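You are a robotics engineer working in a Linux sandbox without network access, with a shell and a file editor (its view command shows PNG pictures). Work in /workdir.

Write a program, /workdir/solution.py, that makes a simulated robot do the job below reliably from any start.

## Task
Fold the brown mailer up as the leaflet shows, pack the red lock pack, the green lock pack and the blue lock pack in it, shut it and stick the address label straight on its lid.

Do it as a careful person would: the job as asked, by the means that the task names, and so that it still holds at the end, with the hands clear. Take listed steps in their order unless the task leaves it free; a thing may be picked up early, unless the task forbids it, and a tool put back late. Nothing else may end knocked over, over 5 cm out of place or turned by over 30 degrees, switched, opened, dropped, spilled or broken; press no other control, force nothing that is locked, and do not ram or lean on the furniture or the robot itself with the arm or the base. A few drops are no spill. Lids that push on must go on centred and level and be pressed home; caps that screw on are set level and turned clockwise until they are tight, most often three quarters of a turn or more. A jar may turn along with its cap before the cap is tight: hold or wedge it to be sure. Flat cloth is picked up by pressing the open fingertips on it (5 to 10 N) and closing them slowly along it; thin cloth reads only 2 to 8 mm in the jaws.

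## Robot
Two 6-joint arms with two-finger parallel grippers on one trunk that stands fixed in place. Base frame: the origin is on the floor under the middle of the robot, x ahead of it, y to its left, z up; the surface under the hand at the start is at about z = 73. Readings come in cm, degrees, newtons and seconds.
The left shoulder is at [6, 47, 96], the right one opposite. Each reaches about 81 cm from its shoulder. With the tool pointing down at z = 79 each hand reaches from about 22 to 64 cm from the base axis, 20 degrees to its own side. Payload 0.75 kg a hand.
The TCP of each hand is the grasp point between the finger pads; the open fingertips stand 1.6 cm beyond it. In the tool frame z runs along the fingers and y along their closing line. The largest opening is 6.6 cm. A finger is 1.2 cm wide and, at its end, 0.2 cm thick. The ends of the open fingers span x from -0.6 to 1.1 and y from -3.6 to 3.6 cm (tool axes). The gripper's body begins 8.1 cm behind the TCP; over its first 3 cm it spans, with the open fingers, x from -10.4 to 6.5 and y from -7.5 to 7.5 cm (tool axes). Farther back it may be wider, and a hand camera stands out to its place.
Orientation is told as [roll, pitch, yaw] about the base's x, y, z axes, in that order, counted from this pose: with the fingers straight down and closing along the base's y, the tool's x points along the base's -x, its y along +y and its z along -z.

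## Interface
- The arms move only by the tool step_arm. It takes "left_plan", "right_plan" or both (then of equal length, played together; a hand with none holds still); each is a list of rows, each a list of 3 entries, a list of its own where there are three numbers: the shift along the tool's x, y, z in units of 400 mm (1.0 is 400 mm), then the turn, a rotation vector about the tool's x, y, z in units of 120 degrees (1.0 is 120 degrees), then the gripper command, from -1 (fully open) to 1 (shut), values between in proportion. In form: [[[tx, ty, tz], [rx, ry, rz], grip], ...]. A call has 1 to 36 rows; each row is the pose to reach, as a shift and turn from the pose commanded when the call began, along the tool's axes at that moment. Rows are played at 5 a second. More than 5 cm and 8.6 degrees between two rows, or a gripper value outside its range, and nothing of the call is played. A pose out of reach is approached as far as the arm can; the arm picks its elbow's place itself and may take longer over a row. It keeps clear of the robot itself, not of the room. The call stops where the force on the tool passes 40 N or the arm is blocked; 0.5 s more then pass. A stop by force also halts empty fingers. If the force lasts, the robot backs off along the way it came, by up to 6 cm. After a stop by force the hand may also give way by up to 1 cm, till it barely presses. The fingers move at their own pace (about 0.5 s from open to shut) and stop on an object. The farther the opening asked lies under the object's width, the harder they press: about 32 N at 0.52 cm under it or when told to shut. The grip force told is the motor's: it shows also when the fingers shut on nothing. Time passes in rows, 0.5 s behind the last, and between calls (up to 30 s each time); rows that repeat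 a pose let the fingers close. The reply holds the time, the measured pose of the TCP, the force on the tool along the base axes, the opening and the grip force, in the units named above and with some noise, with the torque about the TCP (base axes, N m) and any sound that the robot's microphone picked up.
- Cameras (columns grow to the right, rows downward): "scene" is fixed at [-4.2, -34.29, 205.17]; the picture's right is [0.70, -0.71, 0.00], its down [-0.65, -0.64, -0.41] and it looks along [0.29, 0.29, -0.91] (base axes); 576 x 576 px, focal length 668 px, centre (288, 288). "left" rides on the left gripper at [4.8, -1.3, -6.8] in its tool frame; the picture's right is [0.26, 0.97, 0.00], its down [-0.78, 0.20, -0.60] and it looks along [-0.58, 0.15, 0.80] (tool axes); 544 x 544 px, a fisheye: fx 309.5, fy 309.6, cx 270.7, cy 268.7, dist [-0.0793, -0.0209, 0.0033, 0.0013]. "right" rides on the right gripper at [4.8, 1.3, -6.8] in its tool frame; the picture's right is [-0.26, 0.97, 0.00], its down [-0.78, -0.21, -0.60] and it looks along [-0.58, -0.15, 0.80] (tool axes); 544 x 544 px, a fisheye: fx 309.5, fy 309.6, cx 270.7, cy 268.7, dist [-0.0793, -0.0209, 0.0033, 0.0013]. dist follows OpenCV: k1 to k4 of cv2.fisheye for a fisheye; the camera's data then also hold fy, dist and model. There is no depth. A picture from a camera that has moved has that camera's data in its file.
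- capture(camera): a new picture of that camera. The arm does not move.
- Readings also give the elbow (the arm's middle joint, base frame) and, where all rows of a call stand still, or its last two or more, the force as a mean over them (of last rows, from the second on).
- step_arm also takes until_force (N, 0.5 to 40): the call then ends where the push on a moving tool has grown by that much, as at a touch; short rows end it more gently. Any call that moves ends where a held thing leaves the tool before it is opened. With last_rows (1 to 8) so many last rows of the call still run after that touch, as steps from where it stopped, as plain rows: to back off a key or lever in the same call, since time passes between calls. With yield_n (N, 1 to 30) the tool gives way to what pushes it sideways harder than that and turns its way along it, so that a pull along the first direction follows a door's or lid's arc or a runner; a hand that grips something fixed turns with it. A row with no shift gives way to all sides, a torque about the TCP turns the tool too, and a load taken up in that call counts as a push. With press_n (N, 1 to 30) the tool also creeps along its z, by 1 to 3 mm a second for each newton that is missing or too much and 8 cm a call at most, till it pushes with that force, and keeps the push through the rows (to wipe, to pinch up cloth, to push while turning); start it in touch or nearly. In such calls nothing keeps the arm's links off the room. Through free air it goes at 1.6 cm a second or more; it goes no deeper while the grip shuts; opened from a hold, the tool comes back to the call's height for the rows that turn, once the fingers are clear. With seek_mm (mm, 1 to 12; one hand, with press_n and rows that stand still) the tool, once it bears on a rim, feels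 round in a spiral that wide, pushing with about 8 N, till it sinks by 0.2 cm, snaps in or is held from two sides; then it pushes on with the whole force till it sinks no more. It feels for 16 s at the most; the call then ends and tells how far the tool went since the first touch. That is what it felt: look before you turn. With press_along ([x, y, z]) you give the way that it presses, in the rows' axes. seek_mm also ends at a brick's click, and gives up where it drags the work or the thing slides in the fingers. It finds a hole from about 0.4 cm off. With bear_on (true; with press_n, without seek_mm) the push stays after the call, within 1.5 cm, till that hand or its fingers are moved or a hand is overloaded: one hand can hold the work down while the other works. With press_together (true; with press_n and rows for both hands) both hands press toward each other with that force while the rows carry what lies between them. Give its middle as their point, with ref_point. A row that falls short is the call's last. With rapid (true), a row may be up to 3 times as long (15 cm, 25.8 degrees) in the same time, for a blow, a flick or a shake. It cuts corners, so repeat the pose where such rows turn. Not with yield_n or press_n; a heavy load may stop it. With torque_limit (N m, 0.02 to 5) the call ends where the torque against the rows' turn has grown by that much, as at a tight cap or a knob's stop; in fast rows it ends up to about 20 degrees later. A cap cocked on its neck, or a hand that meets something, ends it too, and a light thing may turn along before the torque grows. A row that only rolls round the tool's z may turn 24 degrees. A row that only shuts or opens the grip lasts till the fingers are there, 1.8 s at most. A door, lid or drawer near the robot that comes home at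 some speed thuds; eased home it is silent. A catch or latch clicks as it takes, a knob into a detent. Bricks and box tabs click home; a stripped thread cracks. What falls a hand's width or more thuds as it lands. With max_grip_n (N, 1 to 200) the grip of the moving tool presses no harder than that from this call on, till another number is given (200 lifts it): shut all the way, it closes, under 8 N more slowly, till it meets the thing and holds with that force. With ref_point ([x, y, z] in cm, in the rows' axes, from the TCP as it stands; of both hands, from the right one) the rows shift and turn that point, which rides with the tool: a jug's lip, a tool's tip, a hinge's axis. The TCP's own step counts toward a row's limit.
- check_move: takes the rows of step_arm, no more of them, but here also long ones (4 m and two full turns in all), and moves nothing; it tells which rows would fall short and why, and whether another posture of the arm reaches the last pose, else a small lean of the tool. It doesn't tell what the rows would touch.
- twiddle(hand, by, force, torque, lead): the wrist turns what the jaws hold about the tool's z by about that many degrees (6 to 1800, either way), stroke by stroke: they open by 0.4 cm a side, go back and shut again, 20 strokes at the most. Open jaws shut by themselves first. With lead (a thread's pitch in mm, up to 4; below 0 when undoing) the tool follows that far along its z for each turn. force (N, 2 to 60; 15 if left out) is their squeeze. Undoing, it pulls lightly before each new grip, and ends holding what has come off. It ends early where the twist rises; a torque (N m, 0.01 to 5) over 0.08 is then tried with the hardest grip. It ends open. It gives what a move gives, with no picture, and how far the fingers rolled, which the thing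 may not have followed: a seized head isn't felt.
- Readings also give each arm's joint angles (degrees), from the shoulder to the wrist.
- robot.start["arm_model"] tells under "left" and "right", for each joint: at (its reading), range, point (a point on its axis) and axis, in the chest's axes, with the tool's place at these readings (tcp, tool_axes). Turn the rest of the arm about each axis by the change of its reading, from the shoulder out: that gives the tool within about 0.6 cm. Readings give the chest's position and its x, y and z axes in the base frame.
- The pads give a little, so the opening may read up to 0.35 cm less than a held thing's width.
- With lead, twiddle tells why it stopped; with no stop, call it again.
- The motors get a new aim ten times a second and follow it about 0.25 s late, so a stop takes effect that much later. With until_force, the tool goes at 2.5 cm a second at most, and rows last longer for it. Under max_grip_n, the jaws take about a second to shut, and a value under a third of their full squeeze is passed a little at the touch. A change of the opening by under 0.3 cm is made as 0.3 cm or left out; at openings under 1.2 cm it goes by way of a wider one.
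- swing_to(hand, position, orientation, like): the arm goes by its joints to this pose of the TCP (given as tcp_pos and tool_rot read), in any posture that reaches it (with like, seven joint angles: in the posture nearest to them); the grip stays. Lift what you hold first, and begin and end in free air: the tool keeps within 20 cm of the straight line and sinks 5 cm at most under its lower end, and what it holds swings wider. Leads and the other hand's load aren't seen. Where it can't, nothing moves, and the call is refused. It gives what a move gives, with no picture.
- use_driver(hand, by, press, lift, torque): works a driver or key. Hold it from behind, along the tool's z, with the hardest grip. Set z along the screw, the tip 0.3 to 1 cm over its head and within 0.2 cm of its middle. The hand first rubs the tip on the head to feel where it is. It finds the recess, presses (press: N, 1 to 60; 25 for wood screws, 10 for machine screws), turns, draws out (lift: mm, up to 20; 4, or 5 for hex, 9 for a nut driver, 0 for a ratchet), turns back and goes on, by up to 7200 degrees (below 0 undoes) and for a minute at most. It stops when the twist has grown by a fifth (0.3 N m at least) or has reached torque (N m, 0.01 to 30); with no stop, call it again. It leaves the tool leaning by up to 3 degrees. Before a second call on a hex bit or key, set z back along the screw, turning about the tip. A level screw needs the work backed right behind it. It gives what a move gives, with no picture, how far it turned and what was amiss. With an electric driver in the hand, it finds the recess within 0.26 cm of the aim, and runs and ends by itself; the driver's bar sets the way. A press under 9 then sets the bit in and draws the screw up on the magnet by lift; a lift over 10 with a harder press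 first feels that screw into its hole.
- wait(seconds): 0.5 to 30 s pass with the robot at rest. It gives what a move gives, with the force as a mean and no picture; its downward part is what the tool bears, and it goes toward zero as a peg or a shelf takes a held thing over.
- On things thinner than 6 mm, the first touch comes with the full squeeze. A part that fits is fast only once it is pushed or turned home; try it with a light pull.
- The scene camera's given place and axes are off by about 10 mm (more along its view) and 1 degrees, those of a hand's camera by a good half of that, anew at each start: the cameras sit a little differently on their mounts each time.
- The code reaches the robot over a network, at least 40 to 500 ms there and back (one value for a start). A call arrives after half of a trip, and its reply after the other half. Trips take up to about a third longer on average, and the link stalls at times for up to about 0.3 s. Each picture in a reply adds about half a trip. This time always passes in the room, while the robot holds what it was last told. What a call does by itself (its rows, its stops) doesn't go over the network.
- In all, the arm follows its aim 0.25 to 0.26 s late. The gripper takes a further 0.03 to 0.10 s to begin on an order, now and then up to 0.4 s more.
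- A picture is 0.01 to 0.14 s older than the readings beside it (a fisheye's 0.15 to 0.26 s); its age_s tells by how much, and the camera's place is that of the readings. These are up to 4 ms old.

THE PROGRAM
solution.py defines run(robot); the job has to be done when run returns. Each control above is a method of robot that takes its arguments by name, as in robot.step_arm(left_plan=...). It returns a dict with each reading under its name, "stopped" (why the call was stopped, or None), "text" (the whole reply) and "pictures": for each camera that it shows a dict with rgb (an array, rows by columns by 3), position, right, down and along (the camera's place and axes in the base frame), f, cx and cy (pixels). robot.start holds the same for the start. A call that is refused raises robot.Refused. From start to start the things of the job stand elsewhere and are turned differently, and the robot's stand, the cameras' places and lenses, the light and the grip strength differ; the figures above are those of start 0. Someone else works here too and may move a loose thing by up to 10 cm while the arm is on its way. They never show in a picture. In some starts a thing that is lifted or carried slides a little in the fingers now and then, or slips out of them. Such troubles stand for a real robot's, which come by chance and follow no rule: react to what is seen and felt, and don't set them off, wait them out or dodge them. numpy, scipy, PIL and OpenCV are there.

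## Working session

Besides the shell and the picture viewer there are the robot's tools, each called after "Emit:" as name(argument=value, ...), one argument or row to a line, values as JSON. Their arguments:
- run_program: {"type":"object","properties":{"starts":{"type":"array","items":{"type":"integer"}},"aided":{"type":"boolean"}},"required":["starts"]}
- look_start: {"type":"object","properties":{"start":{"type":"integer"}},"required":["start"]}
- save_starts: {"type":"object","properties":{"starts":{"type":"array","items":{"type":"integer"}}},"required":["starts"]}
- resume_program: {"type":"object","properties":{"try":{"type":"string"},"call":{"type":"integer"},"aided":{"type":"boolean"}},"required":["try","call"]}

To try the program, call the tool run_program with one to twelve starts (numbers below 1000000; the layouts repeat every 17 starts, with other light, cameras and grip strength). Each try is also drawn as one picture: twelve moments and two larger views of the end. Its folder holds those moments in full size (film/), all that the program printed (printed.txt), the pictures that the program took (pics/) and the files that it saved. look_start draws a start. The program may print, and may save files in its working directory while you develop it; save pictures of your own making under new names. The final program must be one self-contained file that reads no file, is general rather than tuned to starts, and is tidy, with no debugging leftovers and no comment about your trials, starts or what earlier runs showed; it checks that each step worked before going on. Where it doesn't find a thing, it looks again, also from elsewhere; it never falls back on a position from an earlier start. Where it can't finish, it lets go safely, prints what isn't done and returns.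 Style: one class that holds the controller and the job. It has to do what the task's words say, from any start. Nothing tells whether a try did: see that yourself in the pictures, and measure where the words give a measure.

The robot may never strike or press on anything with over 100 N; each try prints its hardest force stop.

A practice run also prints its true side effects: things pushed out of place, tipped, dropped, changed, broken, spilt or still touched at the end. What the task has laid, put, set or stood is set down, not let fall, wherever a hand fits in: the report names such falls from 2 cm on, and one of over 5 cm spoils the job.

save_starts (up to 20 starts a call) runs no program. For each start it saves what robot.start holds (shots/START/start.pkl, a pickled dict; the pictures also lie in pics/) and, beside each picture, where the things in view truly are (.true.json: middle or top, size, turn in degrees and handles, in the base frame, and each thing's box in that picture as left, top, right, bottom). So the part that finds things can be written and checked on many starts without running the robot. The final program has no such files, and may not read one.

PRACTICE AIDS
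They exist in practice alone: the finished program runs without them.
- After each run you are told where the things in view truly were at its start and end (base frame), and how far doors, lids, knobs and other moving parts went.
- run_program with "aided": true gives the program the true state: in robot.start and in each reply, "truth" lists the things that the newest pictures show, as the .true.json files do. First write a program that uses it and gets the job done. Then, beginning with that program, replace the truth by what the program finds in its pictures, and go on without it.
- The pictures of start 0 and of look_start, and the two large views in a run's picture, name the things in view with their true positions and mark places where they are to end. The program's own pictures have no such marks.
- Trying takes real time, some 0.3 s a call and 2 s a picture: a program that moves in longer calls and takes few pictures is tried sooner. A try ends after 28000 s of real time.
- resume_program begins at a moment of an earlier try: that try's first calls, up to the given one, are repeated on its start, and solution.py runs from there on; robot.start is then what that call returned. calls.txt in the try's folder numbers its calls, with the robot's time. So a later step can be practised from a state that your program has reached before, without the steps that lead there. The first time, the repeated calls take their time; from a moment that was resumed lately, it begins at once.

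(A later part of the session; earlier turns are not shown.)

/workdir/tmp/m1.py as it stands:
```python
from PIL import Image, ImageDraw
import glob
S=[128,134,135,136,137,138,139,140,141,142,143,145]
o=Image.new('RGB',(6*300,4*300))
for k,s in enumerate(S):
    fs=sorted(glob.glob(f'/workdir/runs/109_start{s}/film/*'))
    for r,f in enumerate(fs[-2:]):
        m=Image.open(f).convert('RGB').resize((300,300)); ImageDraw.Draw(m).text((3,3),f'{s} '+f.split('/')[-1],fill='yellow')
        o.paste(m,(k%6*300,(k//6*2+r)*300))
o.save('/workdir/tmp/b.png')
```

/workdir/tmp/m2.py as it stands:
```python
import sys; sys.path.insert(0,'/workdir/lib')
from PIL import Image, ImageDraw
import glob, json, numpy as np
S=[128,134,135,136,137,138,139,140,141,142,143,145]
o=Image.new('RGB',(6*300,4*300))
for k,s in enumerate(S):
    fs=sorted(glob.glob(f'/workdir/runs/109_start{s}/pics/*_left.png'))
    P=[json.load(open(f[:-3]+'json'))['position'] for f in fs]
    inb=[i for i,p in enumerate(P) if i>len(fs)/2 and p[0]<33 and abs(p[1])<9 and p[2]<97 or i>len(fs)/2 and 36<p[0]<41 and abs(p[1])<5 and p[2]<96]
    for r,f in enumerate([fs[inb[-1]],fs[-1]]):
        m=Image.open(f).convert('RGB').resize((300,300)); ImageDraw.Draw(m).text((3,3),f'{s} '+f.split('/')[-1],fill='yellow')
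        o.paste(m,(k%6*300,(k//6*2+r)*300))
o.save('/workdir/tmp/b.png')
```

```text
truly, parts that move: brown mailer right back ear turns from 90 (shut) to 0 (open) degrees: 0 at the start, -49 to 141.4 on the way, 89.5 at the end; brown mailer right outer wall turns from 90 (shut) to 0 (open) degrees: -0 at the start, -0.2 to 90.4 on the way, 89.6 at the end; brown mailer left lid wing turns from 90 (shut) to 0 (open) degrees: 0 at the start, 0 to 172 on the way, 92.2 at the end; brown mailer right wall top turns from 90 (shut) to 0 (open) degrees: -0 at the start, -0.6 to 97.9 on the way, 80 at the end; brown mailer back wall turns from 90 (shut) to 0 (open) degrees: -0 at the start, -0.1 to 119.9 on the way, 90.8 at the end; brown mailer right inner wall turns from 90 (shut) to 0 (open) degrees: -0 at the start, -0 to 110.4 on the way, 99.3 at the end; brown mailer right lid wing turns from 90 (shut) to 0 (open) degrees: 0 at the start, 0 to 172 on the way, 103 at the end; brown mailer left back ear turns from 90 (shut) to 0 (open) degrees: 0 at the start, -78.8 to 145.9 on the way, 89.5 at the end
The mailer is folded, packed, shut and labelled.

start 155: the program ran to its end; ended at 1008 s after 439 calls; force stops 0; side effects: none; picture: runs/112_start155/film.png
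truly, at the start (base frame, cm): brown mailer middle [23.6, -4.6, 73.1], turned -92.0 degrees; red lock pack middle [39.2, 19.4, 74.0], turned 15.0 degrees; brown mailer inside top [24.0, -4.7, 73.3], turned -92.0 degrees; green lock pack middle [52.0, 22.0, 74.0], turned -85.0 degrees; blue lock pack middle [35.9, 28.6, 74.0], turned 105.0 degrees; address label middle [46.4, -33.5, 80.5], turned -112.0 degrees; brown mailer right back ear middle [32.1, -16.6, 73.1], turned to 0.0 degrees (shut 90.0, open 0.0); brown mailer back wall middle [32.7, -5.0, 73.1], turned to -0.0 degrees (shut 90.0, open 0.0); brown mailer right lid wing middle [41.2, -15.9, 73.1], turned to 0.0 degrees (shut 90.0, open 0.0); brown mailer right outer wall middle [23.1, -17.1, 73.1], turned to -0.0 degrees (shut 90.0, open 0.0); brown mailer lid middle [41.5, -5.3, 73.1], turned to -0.0 degrees (shut 90.0, open 0.0); brown mailer right wall top middle [23.0, -20.6, 73.1], turned to 0.0 degrees (shut 90.0, open 0.0); brown mailer right inner wall middle [22.9, -24.0, 73.1], turned to 0.0 degrees (shut 90.0, open 0.0); brown mailer left inner wall middle [24.4, 14.8, 73.1], turned to 0.0 degrees (shut 90.0, open 0.0); brown mailer left back ear middle [33.0, 6.6, 73.1], turned to 0.0 degrees (shut 90.0, open 0.0); brown mailer left wall top middle [24.2, 11.3, 73.1], turned to 0.0 degrees (shut 90.0, open 0.0)
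truly, at the end (base frame, cm): brown mailer middle [39.1, 0.3, 73.1], turned -90.0 degrees; address label middle [39.2, -2.4, 79.4], turned -90.0 degrees; brown mailer right wall top middle [39.1, -8.7, 79.5], turned to 80.7 degrees (shut 90.0, open 0.0); brown mailer left wall top middle [39.0, 9.4, 79.5], turned to 79.4 degrees (shut 90.0, open 0.0); brown mailer right outer wall middle [39.1, -9.0, 76.3], turned to 89.6 degrees (shut 90.0, open 0.0); brown mailer right inner wall middle [39.1, -8.3, 76.5], turned to 98.5 degrees (shut 90.0, open 0.0); brown mailer right lid wing middle [39.2, -7.3, 76.9], turned to 103.0 degrees (shut 90.0, open 0.0); brown mailer left outer wall middle [39.0, 9.7, 76.3], turned to 89.7 degrees (shut 90.0, open 0.0); brown mailer left inner wall middle [39.0, 9.0, 76.5], turned to 99.9 degrees (shut 90.0, open 0.0); brown mailer left lid wing middle [39.1, 8.2, 76.9], turned to 98.9 degrees (shut 90.0, open 0.0); brown mailer left front ear middle [35.7, 9.3, 76.2], turned to 89.5 degrees (shut 90.0, open 0.0); brown mailer lid middle [39.1, 0.3, 79.2], turned to 91.5 degrees (shut 90.0, open 0.0); brown mailer back wall middle [44.9, 0.4, 76.3], turned to 90.8 degrees (shut 90.0, open 0.0); label feeder middle [49.8, -34.8, 76.7], turned -111.0 degrees; brown mailer tuck flap middle [33.5, 0.3, 76.2], turned to 88.1 degrees (shut 90.0, open 0.0); brown mailer front wall middle [33.1, 0.3, 76.3], turned to 89.4 degrees (shut 90.0, open 0.0)
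truly, parts that move: brown mailer right back ear turns from 90 (shut) to 0 (open) degrees: 0 at the start, -45.1 to 137.3 on the way, 89.5 at the end; brown mailer back wall turns from 90 (shut) to 0 (open) degrees: -0 at the start, -0.1 to 110.3 on the way, 90.8 at the end; brown mailer right lid wing turns from 90 (shut) to 0 (open) degrees: 0 at the start, 0 to 172 on the way, 103 at the end; brown mailer right outer wall turns from 90 (shut) to 0 (open) degrees: -0 at the start, -0.1 to 90.4 on the way, 89.6 at the end; brown mailer lid turns from 90 (shut) to 0 (open) degrees: -0 at the start, -61.7 to 91.5 on the way, 91.5 at the end; brown mailer right wall top turns from 90 (shut) to 0 (open) degrees: 0 at the start, -1.5 to 97.8 on the way, 80.7 at the end; brown mailer right inner wall turns from 90 (shut) to 0 (open) degrees: 0 at the start, -0.1 to 109.7 on the way, 98.5 at the end; brown mailer left inner wall turns from 90 (shut) to 0 (open) degrees: 0 at the start, 0 to 110.5 on the way, 99.9 at the end
The mailer is folded, packed, shut and labelled.
```

```bash
cd /workdir; sed -i 's/^S=.*/S=[137,144,146,147,148,149,150,151,152,153,154,155]/; s/109_start/112_start/' tmp/m1.py tmp/m2.py && python3 tmp/m2.py; cmp solution.py runs/112_start150/solution.py && echo same; ls runs/112_start150/pics | grep png | tail -24 | tr '\n' ' '; echo; ls runs/112_start137/pics | grep png | tail -7 | tr '\n' ' '; echo; sed -n '/def wall_pinch/,/def right_side_place/p' src/50_fold.py; python3 lib/pv.py 112_150 "[$(ls runs/112_start150/pics | grep png | tail -12 | cut -c1-3 | sed 's/^0*//' | paste -sd,)]" 4 420
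```

```text
same
315_right.png 324_right.png 339_right.png 343_left.png 344_right.png 348_left.png 350_left.png 355_right.png 365_left.png 370_left.png 372_left.png 377_right.png 387_left.png 393_left.png 400_right.png 410_left.png 413_left.png 414_right.png 420_left.png 421_right.png 426_left.png 427_right.png 432_left.png 433_right.png 
459_right.png 464_left.png 465_right.png 467_right.png 476_left.png 487_left.png 495_left.png 
    def wall_pinch(self, height, width, place=None, press=0):
        """The left hand's waypoint astride the finished left wall."""
        return self.tip('left', [-2, 9, height], [0, -15, 0], width, place=place, force=-press * UP)

    def grasp_box(self):
        """Take hold of the finished left wall."""
        for _ in range(3):
            self.go(left=[self.wall_pinch(height, 4.5) for height in (11, 7.5)])
            if self.move(left=self.wall_pinch(1.6, 4.5), pace=1.5):
                self.move(left=self.wall_pinch(1.6, 0), touching=True, rest=3)
                if 0.5 < self.now['left_width'] < 1.3:
                    return
            self.move(left=[self.shifted('left', z * UP, 4.5) for z in (0.1, 10)], touching=True)
            self.park()
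            self.look()
        raise Failed('the box could not be taken hold of')

    def shift_box(self, goal):
        """Slide the box to a place by its left wall, which stays in the hand."""
        self.move(left=[self.wall_pinch(1.6, 0, between(self.box, goal, share), 3) for share in (0, 0.5, 1)],
                  pace=1.5, touching=True, rest=1)
        self.box = goal

    def put_box(self, goal):
        """Slide the box to a place and let go of its wall."""
        self.shift_box(goal)
        self.move(left=[self.wall_pinch(height, 3) for height in (1.6, 1.6, 1.6, 10)], touching=True)
        self.park()
        self.look({'lid': 5})

    def right_side_place(self):
```

View /workdir/tmp/b.png

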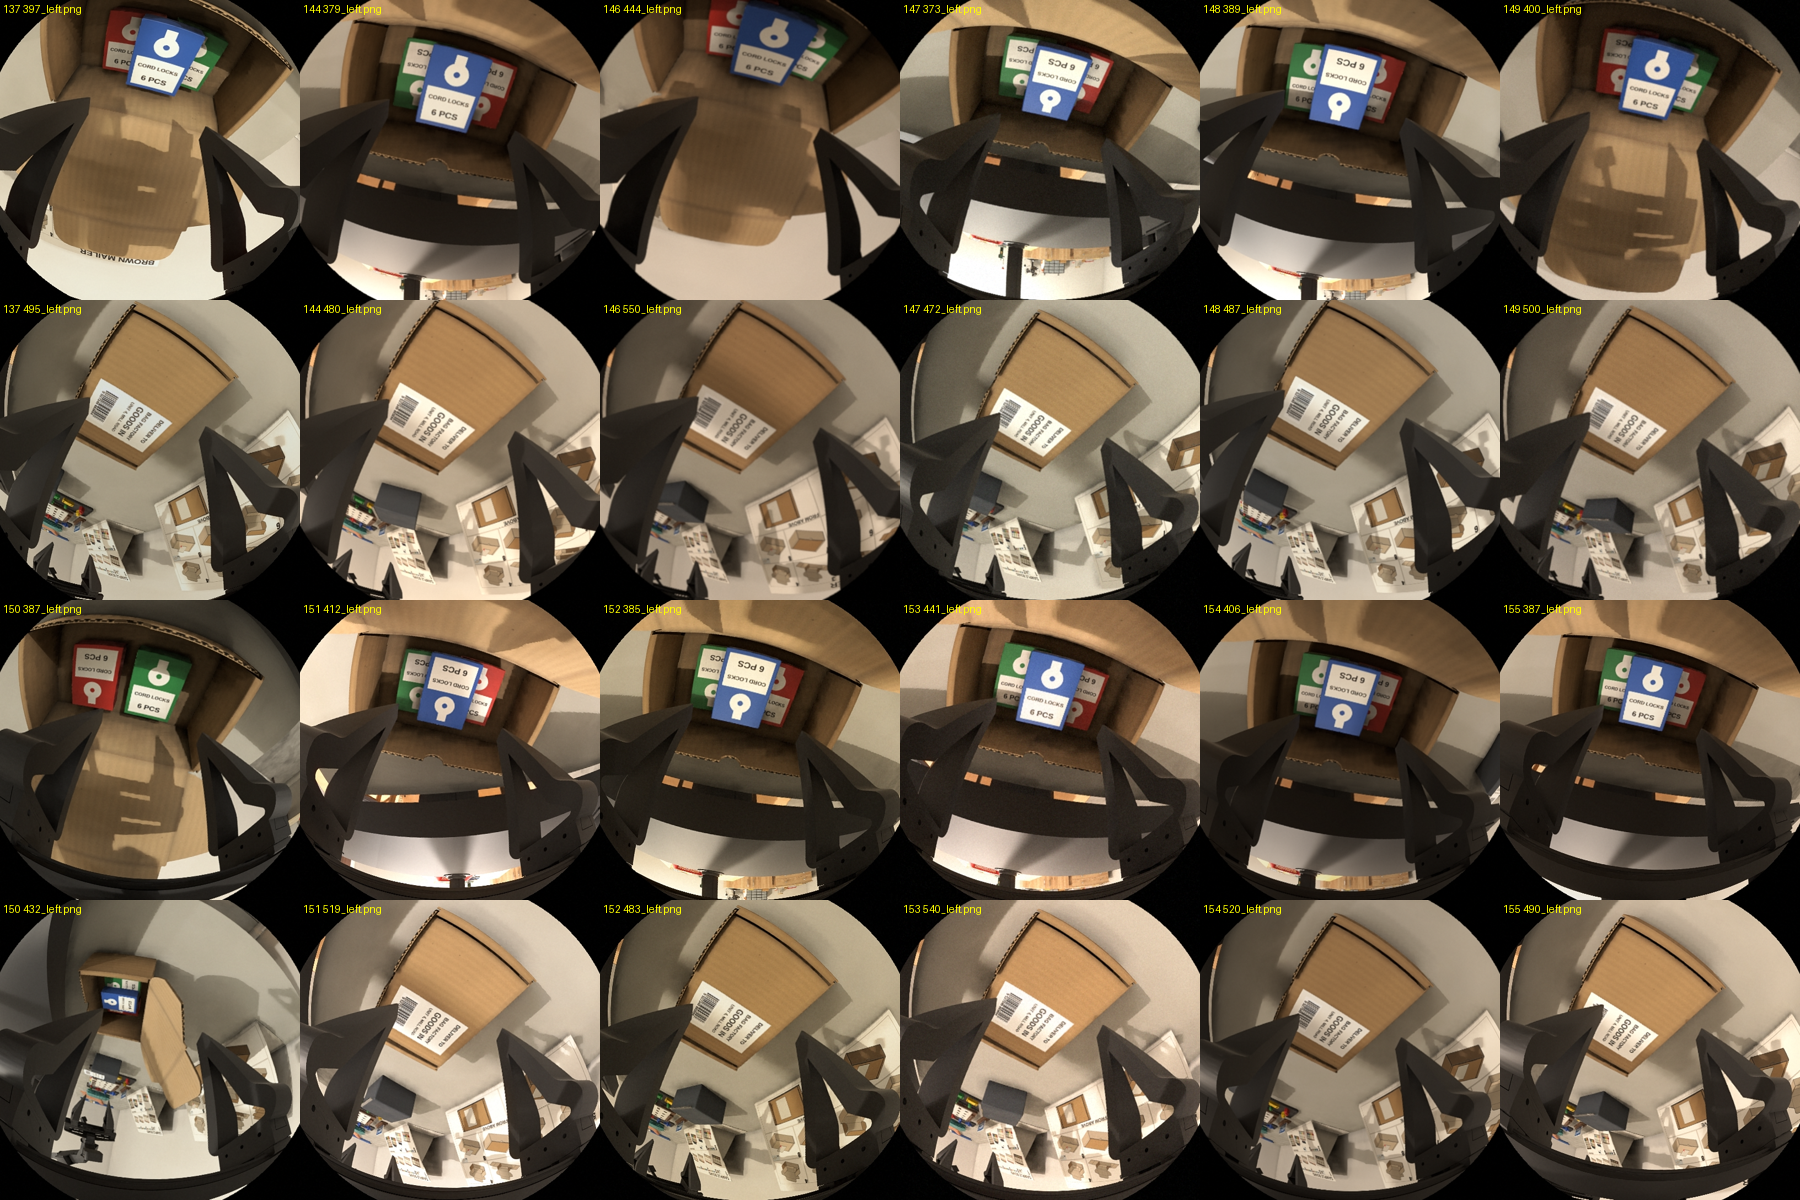

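View /workdir/tmp/a.png

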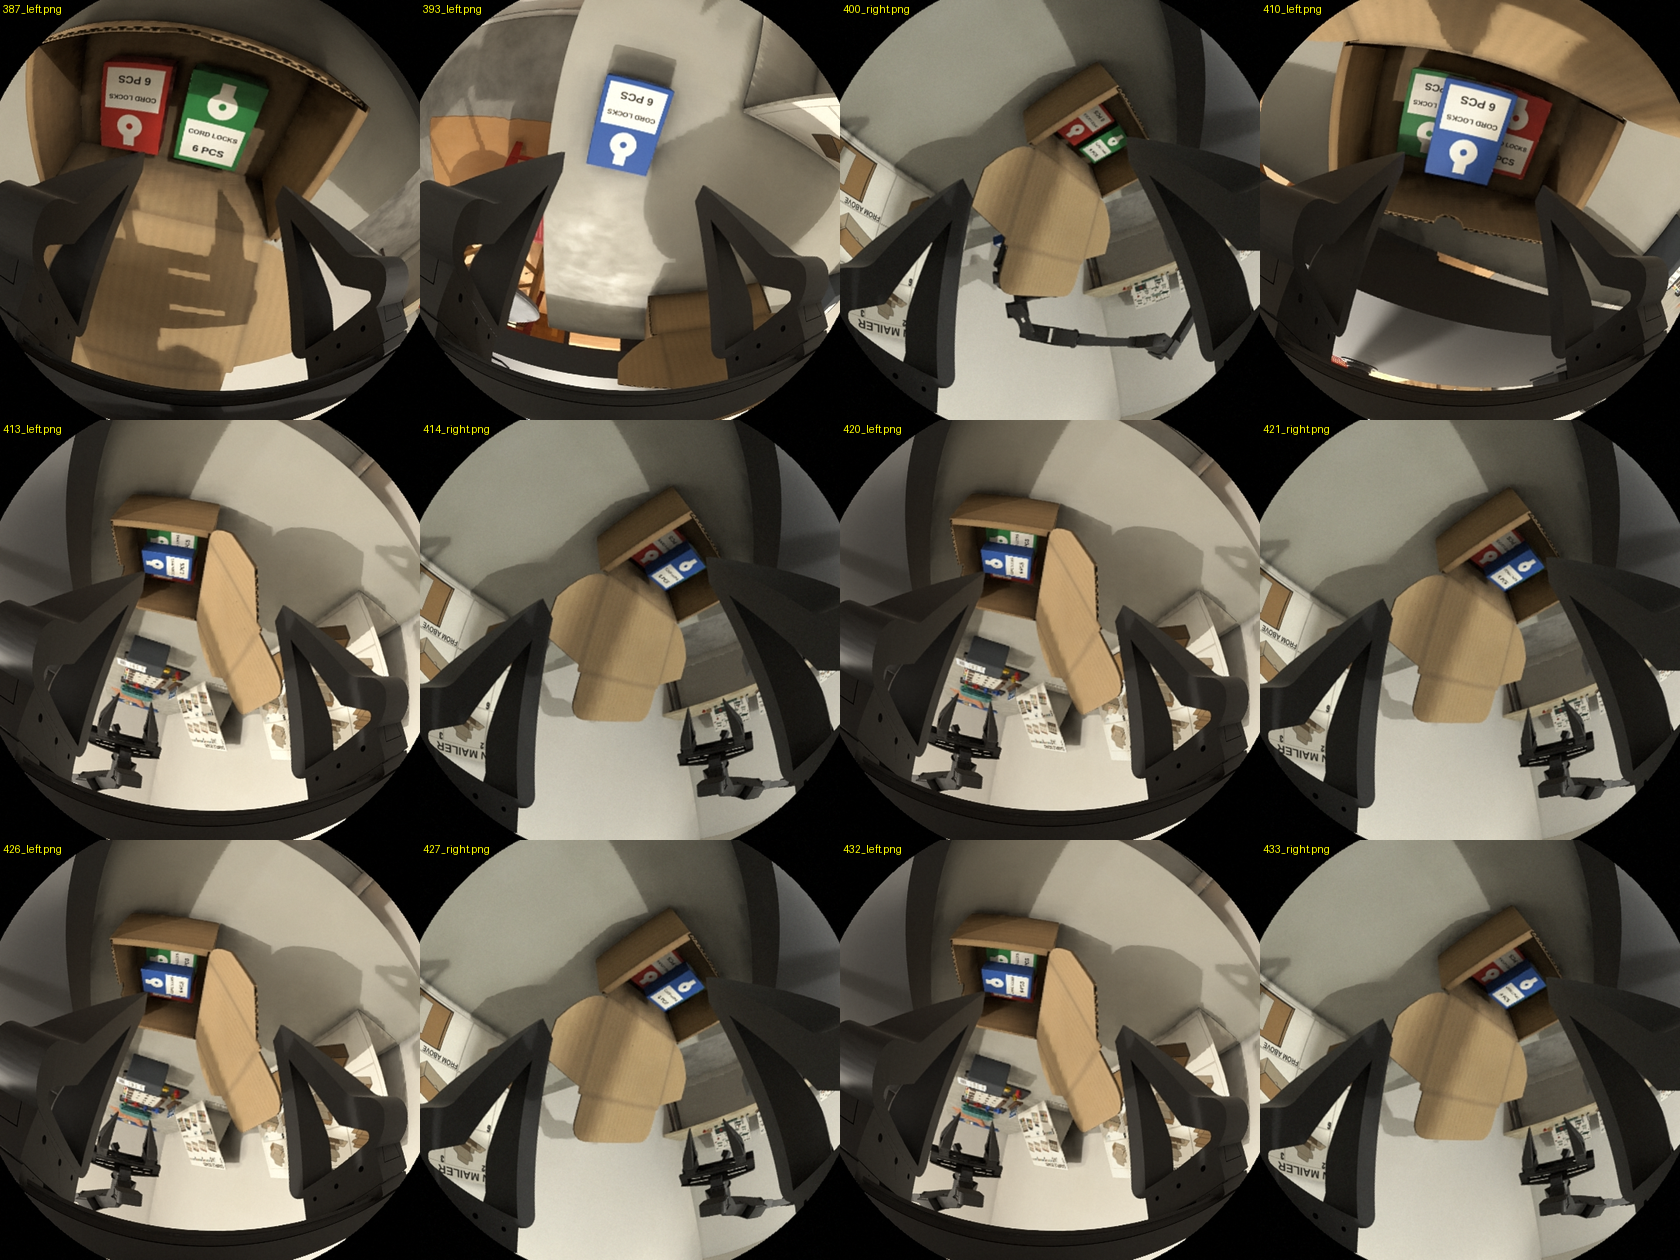

